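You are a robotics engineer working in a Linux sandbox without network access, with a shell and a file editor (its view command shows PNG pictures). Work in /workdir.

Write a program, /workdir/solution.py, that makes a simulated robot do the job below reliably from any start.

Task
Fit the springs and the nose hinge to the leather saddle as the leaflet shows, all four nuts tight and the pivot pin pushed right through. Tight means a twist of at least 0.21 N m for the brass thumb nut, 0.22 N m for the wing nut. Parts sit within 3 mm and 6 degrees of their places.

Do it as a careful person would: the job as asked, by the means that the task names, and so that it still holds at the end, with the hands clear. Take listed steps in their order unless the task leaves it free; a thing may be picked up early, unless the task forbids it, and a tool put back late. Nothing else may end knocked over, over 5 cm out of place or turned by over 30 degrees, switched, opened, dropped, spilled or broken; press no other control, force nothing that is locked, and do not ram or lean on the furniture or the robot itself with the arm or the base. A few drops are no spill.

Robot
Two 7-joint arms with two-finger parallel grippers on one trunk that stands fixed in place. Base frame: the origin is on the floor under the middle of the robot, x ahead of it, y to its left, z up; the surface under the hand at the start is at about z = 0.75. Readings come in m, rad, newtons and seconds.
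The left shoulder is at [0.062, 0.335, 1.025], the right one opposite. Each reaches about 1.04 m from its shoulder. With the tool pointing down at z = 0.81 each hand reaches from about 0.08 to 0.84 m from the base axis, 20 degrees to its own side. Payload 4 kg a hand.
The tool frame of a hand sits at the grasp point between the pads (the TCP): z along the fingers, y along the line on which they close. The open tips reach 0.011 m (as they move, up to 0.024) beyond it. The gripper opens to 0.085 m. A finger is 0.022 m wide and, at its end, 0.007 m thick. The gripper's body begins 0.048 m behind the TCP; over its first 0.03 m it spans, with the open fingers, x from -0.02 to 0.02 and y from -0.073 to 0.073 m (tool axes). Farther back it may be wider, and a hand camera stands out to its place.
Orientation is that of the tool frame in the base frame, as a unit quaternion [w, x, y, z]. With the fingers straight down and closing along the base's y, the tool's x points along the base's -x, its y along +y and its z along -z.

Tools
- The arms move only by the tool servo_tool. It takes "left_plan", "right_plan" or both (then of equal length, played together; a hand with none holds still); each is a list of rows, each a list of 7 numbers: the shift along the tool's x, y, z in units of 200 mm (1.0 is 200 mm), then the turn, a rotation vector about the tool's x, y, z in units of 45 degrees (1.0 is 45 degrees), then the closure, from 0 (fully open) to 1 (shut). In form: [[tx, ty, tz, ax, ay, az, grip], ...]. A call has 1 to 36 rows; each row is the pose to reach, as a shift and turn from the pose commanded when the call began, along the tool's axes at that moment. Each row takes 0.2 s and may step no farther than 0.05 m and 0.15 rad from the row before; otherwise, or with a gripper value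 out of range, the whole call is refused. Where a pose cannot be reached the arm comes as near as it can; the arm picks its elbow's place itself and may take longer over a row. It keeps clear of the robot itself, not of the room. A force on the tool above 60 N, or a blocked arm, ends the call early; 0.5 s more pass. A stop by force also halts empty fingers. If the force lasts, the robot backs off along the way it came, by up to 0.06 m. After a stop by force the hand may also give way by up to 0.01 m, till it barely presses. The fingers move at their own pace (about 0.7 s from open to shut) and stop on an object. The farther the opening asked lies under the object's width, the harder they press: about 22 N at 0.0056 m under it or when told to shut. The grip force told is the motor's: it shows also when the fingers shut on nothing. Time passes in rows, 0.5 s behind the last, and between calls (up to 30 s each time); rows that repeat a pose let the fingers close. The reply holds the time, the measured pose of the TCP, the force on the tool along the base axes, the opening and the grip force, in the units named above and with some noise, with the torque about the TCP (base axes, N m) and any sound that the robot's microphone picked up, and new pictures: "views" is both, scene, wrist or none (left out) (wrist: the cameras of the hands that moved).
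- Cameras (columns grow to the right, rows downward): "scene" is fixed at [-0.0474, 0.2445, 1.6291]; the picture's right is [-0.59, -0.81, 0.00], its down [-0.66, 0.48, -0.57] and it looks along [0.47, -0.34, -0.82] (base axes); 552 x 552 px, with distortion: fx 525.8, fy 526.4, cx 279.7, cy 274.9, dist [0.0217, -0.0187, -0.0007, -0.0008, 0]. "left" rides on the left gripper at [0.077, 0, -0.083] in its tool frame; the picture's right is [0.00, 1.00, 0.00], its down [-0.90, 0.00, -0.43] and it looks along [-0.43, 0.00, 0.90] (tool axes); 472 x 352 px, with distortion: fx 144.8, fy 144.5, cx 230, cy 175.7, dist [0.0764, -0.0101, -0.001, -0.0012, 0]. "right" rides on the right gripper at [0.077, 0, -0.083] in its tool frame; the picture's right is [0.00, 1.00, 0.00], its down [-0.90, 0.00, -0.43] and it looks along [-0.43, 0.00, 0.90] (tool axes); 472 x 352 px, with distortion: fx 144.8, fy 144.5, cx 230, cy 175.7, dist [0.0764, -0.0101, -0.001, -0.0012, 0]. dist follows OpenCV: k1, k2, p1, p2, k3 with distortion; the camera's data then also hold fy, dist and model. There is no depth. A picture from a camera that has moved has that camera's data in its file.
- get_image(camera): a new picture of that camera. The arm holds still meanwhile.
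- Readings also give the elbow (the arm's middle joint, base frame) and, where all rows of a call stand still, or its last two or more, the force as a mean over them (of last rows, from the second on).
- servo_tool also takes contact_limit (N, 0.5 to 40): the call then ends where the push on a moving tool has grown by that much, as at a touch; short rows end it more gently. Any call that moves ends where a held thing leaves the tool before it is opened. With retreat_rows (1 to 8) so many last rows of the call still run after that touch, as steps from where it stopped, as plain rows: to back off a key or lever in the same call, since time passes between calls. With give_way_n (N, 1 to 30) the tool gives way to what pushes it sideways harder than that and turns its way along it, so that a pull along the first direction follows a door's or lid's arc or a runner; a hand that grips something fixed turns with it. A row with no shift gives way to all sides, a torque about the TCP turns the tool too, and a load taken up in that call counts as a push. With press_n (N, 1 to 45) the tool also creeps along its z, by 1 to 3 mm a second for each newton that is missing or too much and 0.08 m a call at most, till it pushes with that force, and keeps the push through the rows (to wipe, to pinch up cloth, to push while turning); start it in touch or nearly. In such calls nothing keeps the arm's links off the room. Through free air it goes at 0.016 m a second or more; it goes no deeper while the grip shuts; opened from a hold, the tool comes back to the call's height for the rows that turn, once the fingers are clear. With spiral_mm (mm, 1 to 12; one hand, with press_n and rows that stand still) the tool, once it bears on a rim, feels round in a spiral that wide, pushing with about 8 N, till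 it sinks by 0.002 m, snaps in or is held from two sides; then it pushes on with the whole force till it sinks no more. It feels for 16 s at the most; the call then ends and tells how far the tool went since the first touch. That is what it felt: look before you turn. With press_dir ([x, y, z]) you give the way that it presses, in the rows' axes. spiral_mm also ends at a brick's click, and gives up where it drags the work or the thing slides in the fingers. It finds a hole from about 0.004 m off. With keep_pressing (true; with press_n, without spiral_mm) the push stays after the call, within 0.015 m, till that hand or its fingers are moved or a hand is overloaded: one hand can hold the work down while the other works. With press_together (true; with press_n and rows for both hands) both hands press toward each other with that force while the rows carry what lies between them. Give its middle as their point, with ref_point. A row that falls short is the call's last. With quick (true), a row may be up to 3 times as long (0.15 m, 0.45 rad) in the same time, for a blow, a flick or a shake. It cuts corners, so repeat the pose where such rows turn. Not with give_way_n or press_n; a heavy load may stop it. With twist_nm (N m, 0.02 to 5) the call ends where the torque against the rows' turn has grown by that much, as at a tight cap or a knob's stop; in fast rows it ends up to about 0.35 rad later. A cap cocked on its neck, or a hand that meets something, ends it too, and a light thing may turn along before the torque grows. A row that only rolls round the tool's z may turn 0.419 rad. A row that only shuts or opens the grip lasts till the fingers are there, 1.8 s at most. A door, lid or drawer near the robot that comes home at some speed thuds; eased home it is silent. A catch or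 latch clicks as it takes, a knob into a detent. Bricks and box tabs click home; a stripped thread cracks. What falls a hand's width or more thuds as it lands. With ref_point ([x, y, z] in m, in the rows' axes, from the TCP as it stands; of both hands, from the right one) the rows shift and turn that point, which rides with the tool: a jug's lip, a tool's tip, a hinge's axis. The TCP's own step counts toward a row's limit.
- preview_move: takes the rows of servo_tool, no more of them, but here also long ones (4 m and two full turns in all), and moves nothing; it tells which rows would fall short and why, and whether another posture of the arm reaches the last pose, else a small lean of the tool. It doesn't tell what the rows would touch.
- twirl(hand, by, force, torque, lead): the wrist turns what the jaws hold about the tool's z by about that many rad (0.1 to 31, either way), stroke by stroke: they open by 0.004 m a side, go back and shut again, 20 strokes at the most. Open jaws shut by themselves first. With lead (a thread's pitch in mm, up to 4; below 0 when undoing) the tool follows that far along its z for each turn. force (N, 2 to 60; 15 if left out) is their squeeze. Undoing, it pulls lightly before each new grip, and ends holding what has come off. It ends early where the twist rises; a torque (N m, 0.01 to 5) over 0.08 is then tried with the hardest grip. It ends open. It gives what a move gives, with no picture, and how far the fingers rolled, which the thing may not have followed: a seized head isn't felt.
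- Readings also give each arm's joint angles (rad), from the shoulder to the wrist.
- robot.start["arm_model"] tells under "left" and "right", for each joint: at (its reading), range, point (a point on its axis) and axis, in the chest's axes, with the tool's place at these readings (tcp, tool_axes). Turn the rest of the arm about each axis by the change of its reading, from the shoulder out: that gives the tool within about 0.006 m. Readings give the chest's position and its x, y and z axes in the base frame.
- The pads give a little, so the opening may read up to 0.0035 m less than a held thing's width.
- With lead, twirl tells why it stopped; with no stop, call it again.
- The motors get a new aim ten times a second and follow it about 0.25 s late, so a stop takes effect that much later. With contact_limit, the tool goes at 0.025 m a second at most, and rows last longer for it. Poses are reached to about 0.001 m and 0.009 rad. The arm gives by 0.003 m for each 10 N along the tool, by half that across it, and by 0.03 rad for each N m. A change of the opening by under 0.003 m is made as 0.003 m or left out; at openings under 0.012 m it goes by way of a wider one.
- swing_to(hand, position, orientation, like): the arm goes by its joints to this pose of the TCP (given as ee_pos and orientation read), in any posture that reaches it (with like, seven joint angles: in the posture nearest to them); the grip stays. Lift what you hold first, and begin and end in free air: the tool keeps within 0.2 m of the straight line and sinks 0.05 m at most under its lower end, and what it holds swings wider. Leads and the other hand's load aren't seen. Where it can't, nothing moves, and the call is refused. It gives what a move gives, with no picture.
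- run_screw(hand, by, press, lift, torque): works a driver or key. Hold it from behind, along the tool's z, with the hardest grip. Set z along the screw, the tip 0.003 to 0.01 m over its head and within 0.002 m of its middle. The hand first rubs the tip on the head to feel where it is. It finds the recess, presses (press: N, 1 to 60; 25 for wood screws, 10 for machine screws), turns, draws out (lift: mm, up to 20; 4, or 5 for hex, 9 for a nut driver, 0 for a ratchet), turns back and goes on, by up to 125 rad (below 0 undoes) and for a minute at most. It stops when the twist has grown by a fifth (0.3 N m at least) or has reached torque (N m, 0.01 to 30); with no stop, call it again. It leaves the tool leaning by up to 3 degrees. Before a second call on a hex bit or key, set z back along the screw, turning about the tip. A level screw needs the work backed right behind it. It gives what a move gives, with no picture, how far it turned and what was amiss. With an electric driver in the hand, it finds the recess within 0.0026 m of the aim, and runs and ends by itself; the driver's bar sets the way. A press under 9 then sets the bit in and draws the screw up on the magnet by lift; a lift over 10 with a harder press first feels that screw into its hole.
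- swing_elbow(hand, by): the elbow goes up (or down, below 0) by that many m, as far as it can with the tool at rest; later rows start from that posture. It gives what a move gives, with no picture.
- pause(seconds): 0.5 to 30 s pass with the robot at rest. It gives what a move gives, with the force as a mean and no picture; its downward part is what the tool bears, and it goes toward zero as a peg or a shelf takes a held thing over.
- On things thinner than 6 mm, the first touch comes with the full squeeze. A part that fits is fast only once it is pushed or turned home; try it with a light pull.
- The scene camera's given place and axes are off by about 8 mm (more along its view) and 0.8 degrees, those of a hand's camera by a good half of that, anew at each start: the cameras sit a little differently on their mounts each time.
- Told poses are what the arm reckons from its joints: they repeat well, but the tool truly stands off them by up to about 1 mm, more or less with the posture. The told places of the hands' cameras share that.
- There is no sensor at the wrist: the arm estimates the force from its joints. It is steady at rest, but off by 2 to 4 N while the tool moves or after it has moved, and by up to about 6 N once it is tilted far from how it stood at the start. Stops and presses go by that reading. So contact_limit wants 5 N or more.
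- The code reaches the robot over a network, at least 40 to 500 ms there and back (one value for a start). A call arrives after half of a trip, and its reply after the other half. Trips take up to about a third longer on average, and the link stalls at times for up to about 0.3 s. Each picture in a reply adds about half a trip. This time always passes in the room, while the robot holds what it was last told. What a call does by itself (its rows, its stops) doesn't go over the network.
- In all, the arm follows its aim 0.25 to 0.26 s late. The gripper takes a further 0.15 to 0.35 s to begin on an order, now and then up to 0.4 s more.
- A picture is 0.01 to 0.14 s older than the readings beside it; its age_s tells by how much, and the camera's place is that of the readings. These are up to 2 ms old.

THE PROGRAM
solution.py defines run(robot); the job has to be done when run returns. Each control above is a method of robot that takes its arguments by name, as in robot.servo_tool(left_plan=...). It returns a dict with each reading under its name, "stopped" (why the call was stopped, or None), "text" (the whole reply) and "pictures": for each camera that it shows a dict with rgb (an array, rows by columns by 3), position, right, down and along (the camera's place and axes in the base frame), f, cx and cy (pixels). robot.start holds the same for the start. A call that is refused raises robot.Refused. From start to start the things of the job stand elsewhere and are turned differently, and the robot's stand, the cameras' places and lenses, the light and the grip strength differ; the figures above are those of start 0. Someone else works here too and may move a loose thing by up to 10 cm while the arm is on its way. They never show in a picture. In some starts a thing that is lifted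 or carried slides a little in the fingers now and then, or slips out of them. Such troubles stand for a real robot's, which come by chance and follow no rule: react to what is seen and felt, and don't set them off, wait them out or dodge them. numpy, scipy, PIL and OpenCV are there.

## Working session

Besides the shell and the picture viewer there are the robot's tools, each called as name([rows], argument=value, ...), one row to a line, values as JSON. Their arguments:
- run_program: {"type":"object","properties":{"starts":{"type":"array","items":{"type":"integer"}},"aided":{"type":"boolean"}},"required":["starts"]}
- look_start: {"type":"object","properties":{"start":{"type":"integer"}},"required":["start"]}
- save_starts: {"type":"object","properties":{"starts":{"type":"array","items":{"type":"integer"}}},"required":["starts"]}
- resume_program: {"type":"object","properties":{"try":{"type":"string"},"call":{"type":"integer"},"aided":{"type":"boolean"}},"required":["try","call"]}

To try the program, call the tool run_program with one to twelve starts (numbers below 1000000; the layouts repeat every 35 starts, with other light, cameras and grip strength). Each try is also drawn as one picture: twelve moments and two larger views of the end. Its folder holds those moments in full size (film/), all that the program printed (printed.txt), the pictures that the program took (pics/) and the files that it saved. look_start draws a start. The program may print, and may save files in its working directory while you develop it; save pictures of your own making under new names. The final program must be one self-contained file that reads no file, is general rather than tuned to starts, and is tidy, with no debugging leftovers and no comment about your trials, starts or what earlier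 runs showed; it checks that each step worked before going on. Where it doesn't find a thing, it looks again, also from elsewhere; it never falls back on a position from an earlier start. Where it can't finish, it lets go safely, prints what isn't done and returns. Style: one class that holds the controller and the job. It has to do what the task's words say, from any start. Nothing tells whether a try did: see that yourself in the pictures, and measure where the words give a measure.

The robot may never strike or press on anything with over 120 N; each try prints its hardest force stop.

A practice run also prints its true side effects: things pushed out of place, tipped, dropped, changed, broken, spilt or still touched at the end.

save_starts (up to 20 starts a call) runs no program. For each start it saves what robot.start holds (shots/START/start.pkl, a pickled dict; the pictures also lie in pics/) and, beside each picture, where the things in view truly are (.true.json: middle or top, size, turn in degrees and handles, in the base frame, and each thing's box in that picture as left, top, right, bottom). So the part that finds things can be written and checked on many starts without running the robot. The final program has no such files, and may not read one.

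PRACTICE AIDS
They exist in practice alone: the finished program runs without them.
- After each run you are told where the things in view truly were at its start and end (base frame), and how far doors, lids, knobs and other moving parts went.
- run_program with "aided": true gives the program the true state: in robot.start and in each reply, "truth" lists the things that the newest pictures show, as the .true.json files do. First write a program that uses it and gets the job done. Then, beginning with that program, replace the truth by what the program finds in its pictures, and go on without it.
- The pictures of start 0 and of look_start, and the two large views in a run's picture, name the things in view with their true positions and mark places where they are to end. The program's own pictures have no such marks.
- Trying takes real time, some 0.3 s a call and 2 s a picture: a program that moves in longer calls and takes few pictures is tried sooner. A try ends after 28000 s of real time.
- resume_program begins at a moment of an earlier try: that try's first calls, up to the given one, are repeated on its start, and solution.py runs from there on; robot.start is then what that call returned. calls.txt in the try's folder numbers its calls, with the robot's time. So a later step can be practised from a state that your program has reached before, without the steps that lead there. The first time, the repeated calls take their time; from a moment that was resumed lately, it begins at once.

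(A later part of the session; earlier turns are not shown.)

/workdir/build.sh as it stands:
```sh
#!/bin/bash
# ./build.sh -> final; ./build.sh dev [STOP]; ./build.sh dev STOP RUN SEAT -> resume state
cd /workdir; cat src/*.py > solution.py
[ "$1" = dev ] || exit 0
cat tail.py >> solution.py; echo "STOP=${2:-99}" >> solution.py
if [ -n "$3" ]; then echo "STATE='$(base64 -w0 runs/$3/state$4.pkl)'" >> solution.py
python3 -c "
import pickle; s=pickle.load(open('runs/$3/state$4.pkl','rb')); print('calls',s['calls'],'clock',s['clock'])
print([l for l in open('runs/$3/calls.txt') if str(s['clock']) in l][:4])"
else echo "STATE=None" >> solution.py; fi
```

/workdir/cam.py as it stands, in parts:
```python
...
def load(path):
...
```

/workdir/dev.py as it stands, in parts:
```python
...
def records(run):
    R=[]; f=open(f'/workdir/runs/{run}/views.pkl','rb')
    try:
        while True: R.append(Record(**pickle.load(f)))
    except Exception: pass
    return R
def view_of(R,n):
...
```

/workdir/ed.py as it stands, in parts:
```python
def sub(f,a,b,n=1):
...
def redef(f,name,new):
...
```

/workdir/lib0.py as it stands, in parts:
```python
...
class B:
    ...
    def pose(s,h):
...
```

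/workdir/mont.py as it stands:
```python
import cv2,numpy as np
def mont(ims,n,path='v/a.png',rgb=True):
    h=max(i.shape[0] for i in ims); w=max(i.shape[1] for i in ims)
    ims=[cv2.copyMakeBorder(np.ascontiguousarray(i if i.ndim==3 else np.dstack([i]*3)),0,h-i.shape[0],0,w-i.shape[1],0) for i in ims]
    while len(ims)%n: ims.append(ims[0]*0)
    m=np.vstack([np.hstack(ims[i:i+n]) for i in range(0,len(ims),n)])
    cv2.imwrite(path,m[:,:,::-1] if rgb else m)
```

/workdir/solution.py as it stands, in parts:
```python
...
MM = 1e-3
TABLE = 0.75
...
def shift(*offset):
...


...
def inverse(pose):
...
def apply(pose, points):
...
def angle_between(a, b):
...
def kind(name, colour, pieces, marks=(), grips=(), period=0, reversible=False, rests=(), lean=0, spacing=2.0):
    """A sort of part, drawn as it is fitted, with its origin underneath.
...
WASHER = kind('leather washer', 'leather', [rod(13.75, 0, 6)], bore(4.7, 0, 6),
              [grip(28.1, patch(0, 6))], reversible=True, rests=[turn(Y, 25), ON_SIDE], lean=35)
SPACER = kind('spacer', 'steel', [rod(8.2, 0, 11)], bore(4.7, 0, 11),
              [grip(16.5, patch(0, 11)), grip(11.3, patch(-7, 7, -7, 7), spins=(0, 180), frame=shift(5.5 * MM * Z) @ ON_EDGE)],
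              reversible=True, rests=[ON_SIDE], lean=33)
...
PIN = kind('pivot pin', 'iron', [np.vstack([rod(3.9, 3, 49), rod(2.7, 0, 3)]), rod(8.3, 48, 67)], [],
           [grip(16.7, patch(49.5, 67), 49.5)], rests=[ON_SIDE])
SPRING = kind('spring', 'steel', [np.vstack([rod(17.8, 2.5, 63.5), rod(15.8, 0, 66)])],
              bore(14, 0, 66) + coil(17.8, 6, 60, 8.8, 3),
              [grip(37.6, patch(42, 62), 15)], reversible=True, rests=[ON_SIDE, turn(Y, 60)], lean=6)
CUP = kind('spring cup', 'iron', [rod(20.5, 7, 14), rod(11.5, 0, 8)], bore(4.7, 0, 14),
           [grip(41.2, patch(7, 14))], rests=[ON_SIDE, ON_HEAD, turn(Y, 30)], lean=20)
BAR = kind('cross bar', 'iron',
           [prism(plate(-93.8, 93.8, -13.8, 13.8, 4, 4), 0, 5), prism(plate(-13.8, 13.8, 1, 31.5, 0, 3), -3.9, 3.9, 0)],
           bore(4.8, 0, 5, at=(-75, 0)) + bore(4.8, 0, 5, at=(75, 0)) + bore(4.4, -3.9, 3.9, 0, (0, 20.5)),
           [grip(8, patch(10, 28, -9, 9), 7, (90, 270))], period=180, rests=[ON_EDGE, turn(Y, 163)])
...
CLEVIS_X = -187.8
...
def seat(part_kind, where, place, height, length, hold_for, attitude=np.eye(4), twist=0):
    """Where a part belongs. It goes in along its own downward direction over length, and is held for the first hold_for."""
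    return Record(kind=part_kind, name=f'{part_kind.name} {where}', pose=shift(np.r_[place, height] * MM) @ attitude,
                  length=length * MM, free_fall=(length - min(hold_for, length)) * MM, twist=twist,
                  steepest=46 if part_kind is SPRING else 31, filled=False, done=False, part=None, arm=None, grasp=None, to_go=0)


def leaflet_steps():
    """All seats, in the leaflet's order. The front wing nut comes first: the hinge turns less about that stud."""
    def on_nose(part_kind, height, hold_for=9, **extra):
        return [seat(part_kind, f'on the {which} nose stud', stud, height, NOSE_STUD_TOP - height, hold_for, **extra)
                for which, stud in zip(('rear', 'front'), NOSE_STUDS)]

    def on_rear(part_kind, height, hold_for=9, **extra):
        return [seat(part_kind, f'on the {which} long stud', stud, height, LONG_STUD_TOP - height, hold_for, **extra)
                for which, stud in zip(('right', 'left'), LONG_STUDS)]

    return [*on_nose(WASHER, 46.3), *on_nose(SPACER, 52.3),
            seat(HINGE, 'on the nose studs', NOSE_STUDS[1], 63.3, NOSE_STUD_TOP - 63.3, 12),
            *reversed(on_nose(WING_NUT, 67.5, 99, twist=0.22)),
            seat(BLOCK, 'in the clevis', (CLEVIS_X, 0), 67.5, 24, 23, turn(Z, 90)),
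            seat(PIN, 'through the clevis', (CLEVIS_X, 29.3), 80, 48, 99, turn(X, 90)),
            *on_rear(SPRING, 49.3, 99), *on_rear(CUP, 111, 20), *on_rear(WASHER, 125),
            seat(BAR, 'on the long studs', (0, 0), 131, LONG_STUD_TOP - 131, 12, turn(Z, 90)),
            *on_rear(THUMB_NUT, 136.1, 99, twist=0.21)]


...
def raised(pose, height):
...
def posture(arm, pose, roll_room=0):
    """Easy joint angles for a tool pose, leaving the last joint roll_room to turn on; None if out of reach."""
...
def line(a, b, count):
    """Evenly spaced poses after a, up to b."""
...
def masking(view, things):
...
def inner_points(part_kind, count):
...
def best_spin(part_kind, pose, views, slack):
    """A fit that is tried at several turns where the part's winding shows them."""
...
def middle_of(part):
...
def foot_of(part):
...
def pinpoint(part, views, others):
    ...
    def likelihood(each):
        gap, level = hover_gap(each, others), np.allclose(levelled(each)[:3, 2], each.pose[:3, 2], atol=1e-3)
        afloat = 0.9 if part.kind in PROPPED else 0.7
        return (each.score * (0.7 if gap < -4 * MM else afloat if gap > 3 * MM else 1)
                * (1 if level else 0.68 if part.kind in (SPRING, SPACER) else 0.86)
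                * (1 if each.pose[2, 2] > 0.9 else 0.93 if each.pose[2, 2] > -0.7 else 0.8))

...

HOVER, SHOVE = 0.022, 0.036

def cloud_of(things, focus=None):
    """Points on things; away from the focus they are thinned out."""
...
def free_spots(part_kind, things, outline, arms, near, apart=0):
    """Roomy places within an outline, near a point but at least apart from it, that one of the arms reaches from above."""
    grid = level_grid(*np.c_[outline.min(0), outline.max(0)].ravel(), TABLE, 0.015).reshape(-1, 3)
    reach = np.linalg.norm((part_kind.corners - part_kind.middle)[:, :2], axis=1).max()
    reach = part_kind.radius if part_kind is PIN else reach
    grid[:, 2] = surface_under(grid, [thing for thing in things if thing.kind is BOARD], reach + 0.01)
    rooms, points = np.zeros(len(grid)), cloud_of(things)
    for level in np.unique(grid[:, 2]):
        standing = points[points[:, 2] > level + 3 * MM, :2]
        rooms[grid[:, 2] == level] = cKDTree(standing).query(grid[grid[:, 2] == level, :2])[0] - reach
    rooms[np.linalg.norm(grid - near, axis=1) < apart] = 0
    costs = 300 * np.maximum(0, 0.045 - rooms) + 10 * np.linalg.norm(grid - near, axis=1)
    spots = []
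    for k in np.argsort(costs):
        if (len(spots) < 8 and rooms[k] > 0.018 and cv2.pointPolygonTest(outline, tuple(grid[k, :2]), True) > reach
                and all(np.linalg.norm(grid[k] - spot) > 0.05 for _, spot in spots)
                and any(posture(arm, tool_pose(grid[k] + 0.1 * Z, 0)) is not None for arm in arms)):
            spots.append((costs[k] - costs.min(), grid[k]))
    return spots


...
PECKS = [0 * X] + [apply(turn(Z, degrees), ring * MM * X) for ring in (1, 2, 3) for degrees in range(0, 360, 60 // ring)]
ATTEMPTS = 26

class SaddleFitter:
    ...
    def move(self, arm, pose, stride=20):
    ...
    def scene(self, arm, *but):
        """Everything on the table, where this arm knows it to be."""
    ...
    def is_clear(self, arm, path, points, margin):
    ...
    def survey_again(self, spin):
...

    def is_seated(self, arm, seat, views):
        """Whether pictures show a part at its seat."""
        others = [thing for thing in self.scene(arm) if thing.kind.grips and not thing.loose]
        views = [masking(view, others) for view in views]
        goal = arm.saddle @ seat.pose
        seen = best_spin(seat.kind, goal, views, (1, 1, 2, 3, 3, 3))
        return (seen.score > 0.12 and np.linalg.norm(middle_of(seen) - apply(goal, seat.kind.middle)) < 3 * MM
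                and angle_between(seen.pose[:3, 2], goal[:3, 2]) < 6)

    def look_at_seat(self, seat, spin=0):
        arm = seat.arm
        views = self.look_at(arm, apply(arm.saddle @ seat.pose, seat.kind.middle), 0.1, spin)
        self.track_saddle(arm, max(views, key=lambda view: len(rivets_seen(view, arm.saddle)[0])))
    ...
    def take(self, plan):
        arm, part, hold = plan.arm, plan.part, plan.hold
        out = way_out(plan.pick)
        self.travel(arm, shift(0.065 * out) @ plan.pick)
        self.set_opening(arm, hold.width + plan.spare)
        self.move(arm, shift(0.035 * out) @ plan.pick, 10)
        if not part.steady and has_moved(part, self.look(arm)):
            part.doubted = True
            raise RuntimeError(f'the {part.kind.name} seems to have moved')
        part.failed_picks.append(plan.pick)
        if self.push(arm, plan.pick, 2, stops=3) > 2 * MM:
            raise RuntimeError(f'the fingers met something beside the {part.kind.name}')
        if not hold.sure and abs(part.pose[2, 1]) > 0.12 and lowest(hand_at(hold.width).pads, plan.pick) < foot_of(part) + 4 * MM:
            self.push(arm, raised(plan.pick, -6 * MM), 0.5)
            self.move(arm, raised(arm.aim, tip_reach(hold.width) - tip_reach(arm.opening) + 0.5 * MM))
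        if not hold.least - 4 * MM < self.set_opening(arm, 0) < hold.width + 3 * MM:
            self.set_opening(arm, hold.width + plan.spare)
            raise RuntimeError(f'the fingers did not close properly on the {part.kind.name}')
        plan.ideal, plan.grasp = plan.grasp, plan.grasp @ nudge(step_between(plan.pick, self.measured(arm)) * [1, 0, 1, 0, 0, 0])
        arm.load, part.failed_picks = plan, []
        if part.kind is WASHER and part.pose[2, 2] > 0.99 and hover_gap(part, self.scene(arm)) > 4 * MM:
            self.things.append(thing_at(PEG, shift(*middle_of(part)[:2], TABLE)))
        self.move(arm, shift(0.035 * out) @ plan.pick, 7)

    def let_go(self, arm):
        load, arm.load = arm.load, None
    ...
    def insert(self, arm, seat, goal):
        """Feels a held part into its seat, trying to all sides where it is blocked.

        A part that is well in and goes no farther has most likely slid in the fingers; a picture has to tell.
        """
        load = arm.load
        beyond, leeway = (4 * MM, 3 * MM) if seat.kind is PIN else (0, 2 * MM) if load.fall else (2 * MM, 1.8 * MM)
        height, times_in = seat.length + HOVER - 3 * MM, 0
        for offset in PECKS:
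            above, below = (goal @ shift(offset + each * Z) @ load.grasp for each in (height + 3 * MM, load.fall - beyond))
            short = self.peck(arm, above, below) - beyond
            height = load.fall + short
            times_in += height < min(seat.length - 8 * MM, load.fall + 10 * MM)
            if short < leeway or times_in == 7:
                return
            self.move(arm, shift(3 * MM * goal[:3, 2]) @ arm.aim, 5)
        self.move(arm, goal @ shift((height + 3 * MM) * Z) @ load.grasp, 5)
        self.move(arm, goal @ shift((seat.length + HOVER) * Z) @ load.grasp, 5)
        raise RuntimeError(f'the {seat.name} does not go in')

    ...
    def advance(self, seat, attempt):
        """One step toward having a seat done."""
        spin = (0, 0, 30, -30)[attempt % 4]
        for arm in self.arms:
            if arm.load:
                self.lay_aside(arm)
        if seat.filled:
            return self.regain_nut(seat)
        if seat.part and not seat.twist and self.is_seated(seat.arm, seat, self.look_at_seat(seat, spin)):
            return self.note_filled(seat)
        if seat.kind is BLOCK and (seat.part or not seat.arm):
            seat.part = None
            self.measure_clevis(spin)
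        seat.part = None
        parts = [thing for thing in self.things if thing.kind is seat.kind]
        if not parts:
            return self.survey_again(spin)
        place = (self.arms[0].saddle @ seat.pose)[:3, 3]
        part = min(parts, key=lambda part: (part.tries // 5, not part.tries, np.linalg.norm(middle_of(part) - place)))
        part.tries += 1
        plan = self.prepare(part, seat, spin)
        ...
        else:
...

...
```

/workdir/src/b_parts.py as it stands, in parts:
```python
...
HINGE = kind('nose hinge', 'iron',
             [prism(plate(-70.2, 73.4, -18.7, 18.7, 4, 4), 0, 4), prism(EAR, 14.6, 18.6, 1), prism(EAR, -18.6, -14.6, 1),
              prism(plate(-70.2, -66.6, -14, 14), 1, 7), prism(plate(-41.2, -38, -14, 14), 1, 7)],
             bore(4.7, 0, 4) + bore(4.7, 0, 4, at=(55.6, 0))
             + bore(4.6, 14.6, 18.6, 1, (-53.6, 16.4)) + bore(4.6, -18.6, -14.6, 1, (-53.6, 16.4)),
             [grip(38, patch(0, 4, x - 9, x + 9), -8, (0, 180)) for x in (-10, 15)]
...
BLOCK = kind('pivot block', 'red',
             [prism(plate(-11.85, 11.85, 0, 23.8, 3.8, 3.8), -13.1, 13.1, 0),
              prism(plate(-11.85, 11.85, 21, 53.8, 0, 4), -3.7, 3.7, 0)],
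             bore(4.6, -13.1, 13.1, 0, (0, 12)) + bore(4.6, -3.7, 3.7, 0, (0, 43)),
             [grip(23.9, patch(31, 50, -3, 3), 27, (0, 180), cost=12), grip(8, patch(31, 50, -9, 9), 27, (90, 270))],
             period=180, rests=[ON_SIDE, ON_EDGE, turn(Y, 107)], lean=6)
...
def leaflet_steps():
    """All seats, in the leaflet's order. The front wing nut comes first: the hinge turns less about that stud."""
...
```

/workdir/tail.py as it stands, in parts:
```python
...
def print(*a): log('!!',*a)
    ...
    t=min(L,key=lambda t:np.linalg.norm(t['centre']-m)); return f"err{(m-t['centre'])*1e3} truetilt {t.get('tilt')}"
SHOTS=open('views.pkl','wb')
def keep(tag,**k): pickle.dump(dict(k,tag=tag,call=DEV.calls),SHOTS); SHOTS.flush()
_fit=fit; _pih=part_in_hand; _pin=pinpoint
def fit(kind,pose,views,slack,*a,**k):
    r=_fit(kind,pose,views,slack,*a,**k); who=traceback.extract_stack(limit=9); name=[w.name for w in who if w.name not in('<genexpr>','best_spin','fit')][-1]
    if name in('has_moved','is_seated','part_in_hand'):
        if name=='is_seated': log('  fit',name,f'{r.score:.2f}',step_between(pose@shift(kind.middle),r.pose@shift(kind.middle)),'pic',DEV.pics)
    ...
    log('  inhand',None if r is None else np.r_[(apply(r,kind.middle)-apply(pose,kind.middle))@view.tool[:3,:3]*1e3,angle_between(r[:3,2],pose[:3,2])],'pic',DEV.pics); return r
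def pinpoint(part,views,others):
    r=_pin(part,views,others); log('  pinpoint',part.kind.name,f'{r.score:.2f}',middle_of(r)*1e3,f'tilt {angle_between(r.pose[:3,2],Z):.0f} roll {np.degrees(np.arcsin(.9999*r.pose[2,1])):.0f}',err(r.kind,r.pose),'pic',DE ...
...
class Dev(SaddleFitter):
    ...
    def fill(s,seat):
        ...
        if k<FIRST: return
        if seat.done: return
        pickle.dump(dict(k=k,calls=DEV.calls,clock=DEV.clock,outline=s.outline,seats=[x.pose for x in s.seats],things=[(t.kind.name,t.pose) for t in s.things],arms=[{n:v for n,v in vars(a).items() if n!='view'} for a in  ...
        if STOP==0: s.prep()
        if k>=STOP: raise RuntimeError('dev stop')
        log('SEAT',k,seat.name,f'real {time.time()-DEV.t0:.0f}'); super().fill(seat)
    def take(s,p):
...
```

View /workdir/runs/049_start119/film.png

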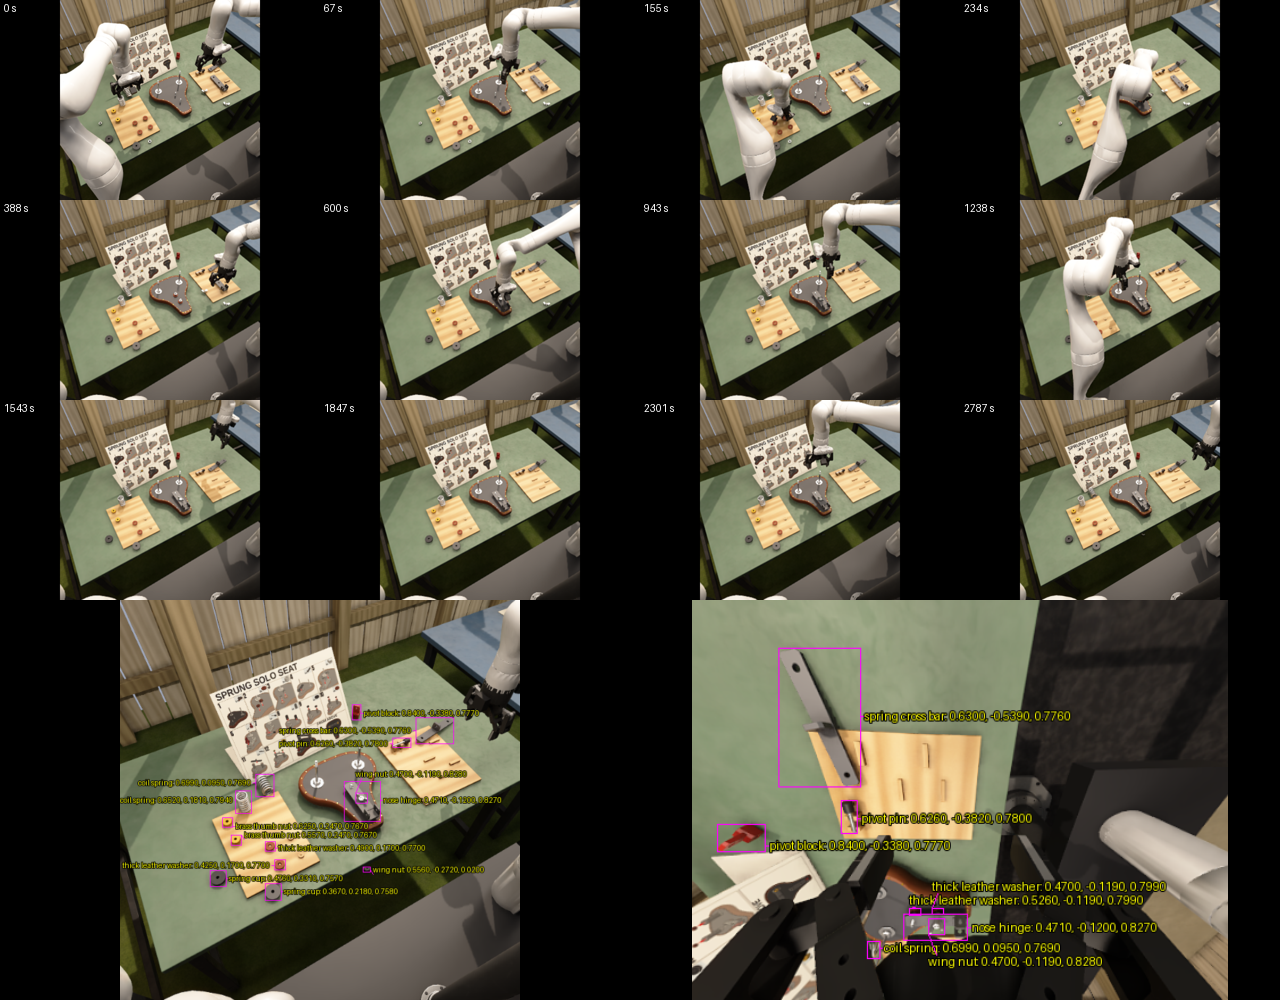

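```bash
cd /workdir && cp -r src /tmp/src_049 && cat > e1.py <<'E'
from ed import *
redef('f','is_seated','''
    def is_seated(self, arm, seat, views):
        """Whether pictures show a part at its seat. A flat part may hang a little askew on its stud till the nut comes down."""
        others = [thing for thing in self.scene(arm) if thing.kind.grips and not thing.loose]
        views = [masking(view, others) for view in views]
        goal = arm.saddle @ seat.pose
        seen = best_spin(seat.kind, goal, views, (1, 1, 2, 3, 3, 3))
        x, y, z = (apply(inverse(goal), middle_of(seen)) - seat.kind.middle) / MM
        highest, steepest = (6, 10) if seat.kind in (WASHER, SPACER, CUP, BAR) else (3, 6)
        return (seen.score > 0.12 and np.hypot(x, y) < 3.2 and -3 < z < highest
                and angle_between(seen.pose[:3, 2], goal[:3, 2]) < steepest)
''')
sub('f',"""        height, times_in = seat.length + HOVER - 3 * MM, 0
""","""        well_in = min(seat.length - 8 * MM, load.fall + (40 if seat.kind is SPRING else 10) * MM)
        height, times_in = seat.length + HOVER - 3 * MM, 0
""")
sub('f',"times_in += height < min(seat.length - 8 * MM, load.fall + 10 * MM)","times_in += height < well_in")
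sub('b',"(CLEVIS_X, 29.3), 80, 48","(CLEVIS_X, 29.3), 79.5, 48")
sub('f',"""        self.move(arm, shift(0.035 * out) @ plan.pick, 7)

""","""        in_clevis = part.kind is PIN and foot_of(part) > TABLE + 0.06
        self.move(arm, shift(0.06 * part.pose[:3, 2] if in_clevis else 0.035 * out) @ plan.pick, 7)
        self.carry_inward(arm)

    def carry_inward(self, arm):
        \"\"\"Brings a load away from the table's near edge before the arm swings, so that it cannot fall to the floor.\"\"\"
        short = self.outline[:, 0].min() + VERGE - arm.aim[0, 3]
        points = cloud_of(self.scene(arm))
        for lift in np.arange(0, 0.06, 0.015) if short > 0 else []:
            begin, end = raised(arm.aim, lift), shift(short, 0, lift) @ arm.aim
            if posture(arm, end) is not None and self.is_clear(arm, line(begin, end, 6), points, 0.015):
                self.move(arm, begin, 7)
                return self.move(arm, end, 10)

""")
sub('e',"HOVER, SHOVE = 0.022, 0.036","HOVER, SHOVE, VERGE = 0.022, 0.036, 0.08")
sub('e',"""    costs = 300 * np.maximum(0, 0.045 - rooms) + 10 * np.linalg.norm(grid - near, axis=1)
""","""    costs = (300 * np.maximum(0, 0.045 - rooms) + 10 * np.linalg.norm(grid - near, axis=1)
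             + 100 * np.maximum(0, outline[:, 0].min() + VERGE - grid[:, 0]))
""")
sub('f',"ATTEMPTS = 26","ATTEMPTS, SEARCHES = 26, 5")
sub('f',"""        if not parts:
            return self.survey_again(spin)
""","""        if not parts:
            seat.searches += 1
            return self.survey_again(spin)
""")
sub('f',"""            if seat.done:
                return
        raise""","""            if seat.done:
                return
            if seat.searches > SEARCHES:
                break
        raise""")
sub('b',"""filled=False, done=False, part=None, arm=None, grasp=None, to_go=0)""","""filled=False, done=False,
                  part=None, arm=None, grasp=None, to_go=0, searches=0)""")
sub('d',"""        return (each.score * (0.7 if gap < -4 * MM else afloat if gap > 3 * MM else 1)
""","""        return (each.score * (0.7 if gap < -4 * MM else afloat if gap > 3 * MM else 1)
                * (0.3 if any(share_within(each, other) > 0.15 for other in others if other.kind.grips) else 1)
""")
sub('d','''def pinpoint(part''','''def share_within(part, other):
    """How much of a part would lie inside another."""
    points = apply(inverse(other.pose) @ part.pose, inner_points(part.kind, 60))
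    return np.any([(points @ faces[:, :3].T + faces[:, 3]).max(1) < -MM for faces in other.kind.body.planes], 0).mean()


def pinpoint(part''')
sub('tail.py',"""SHOTS=open('views.pkl','wb')
def keep(tag,**k): pickle.dump(dict(k,tag=tag,call=DEV.calls),SHOTS); SHOTS.flush()""","""DEV.f=open('views00.pkl','wb'); DEV.fn=0
def keep(tag,**k):
    if DEV.f.tell()>30e6: DEV.fn+=1; DEV.f=open(f'views{DEV.fn:02d}.pkl','wb')
    pickle.dump(dict(k,tag=tag,call=DEV.calls),DEV.f); DEV.f.flush()""")
sub('dev.py',"""    R=[]; f=open(f'/workdir/runs/{run}/views.pkl','rb')
    try:
        while True: R.append(Record(**pickle.load(f)))
    except Exception: pass
""","""    R=[]
    for n in sorted(glob.glob(f'/workdir/runs/{run}/views*.pkl')):
        f=open(n,'rb')
        try:
            while True: R.append(Record(**pickle.load(f)))
        except Exception: pass
""")
E
python3 e1.py && ./build.sh dev && python3 -c "
import ast; ast.parse(open('solution.py').read())"; df -h /workdir | tail -1; du -sh runs
```

```text
/dev/vda        252G  2.2G   79G   3% /
645M	runs
```

```bash
cd /workdir && sed -i 's/share_within(each, other) > 0.15/share_within(each, other) > 0.35/' src/d_vision.py && ./build.sh dev && cat > /tmp/a2.py <<'E'
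exec(open('/workdir/dev.py').read())
S=leaflet_steps(); sp=Record(kind=SPRING,pose=S[9].pose)
print(share_within(Record(kind=CUP,pose=S[11].pose),sp), share_within(Record(kind=CUP,pose=raised(S[9].pose,-.004)),sp), share_within(Record(kind=BLOCK,pose=S[7].pose),Record(kind=HINGE,pose=S[4].pose)), share_within(Record(kind=PIN,pose=S[8].pose),Record(kind=BLOCK,pose=S[7].pose)))
E
python3 /tmp/a2.py
```

```text
0.11666666666666667 0.5333333333333333 0.0 0.23333333333333334
```

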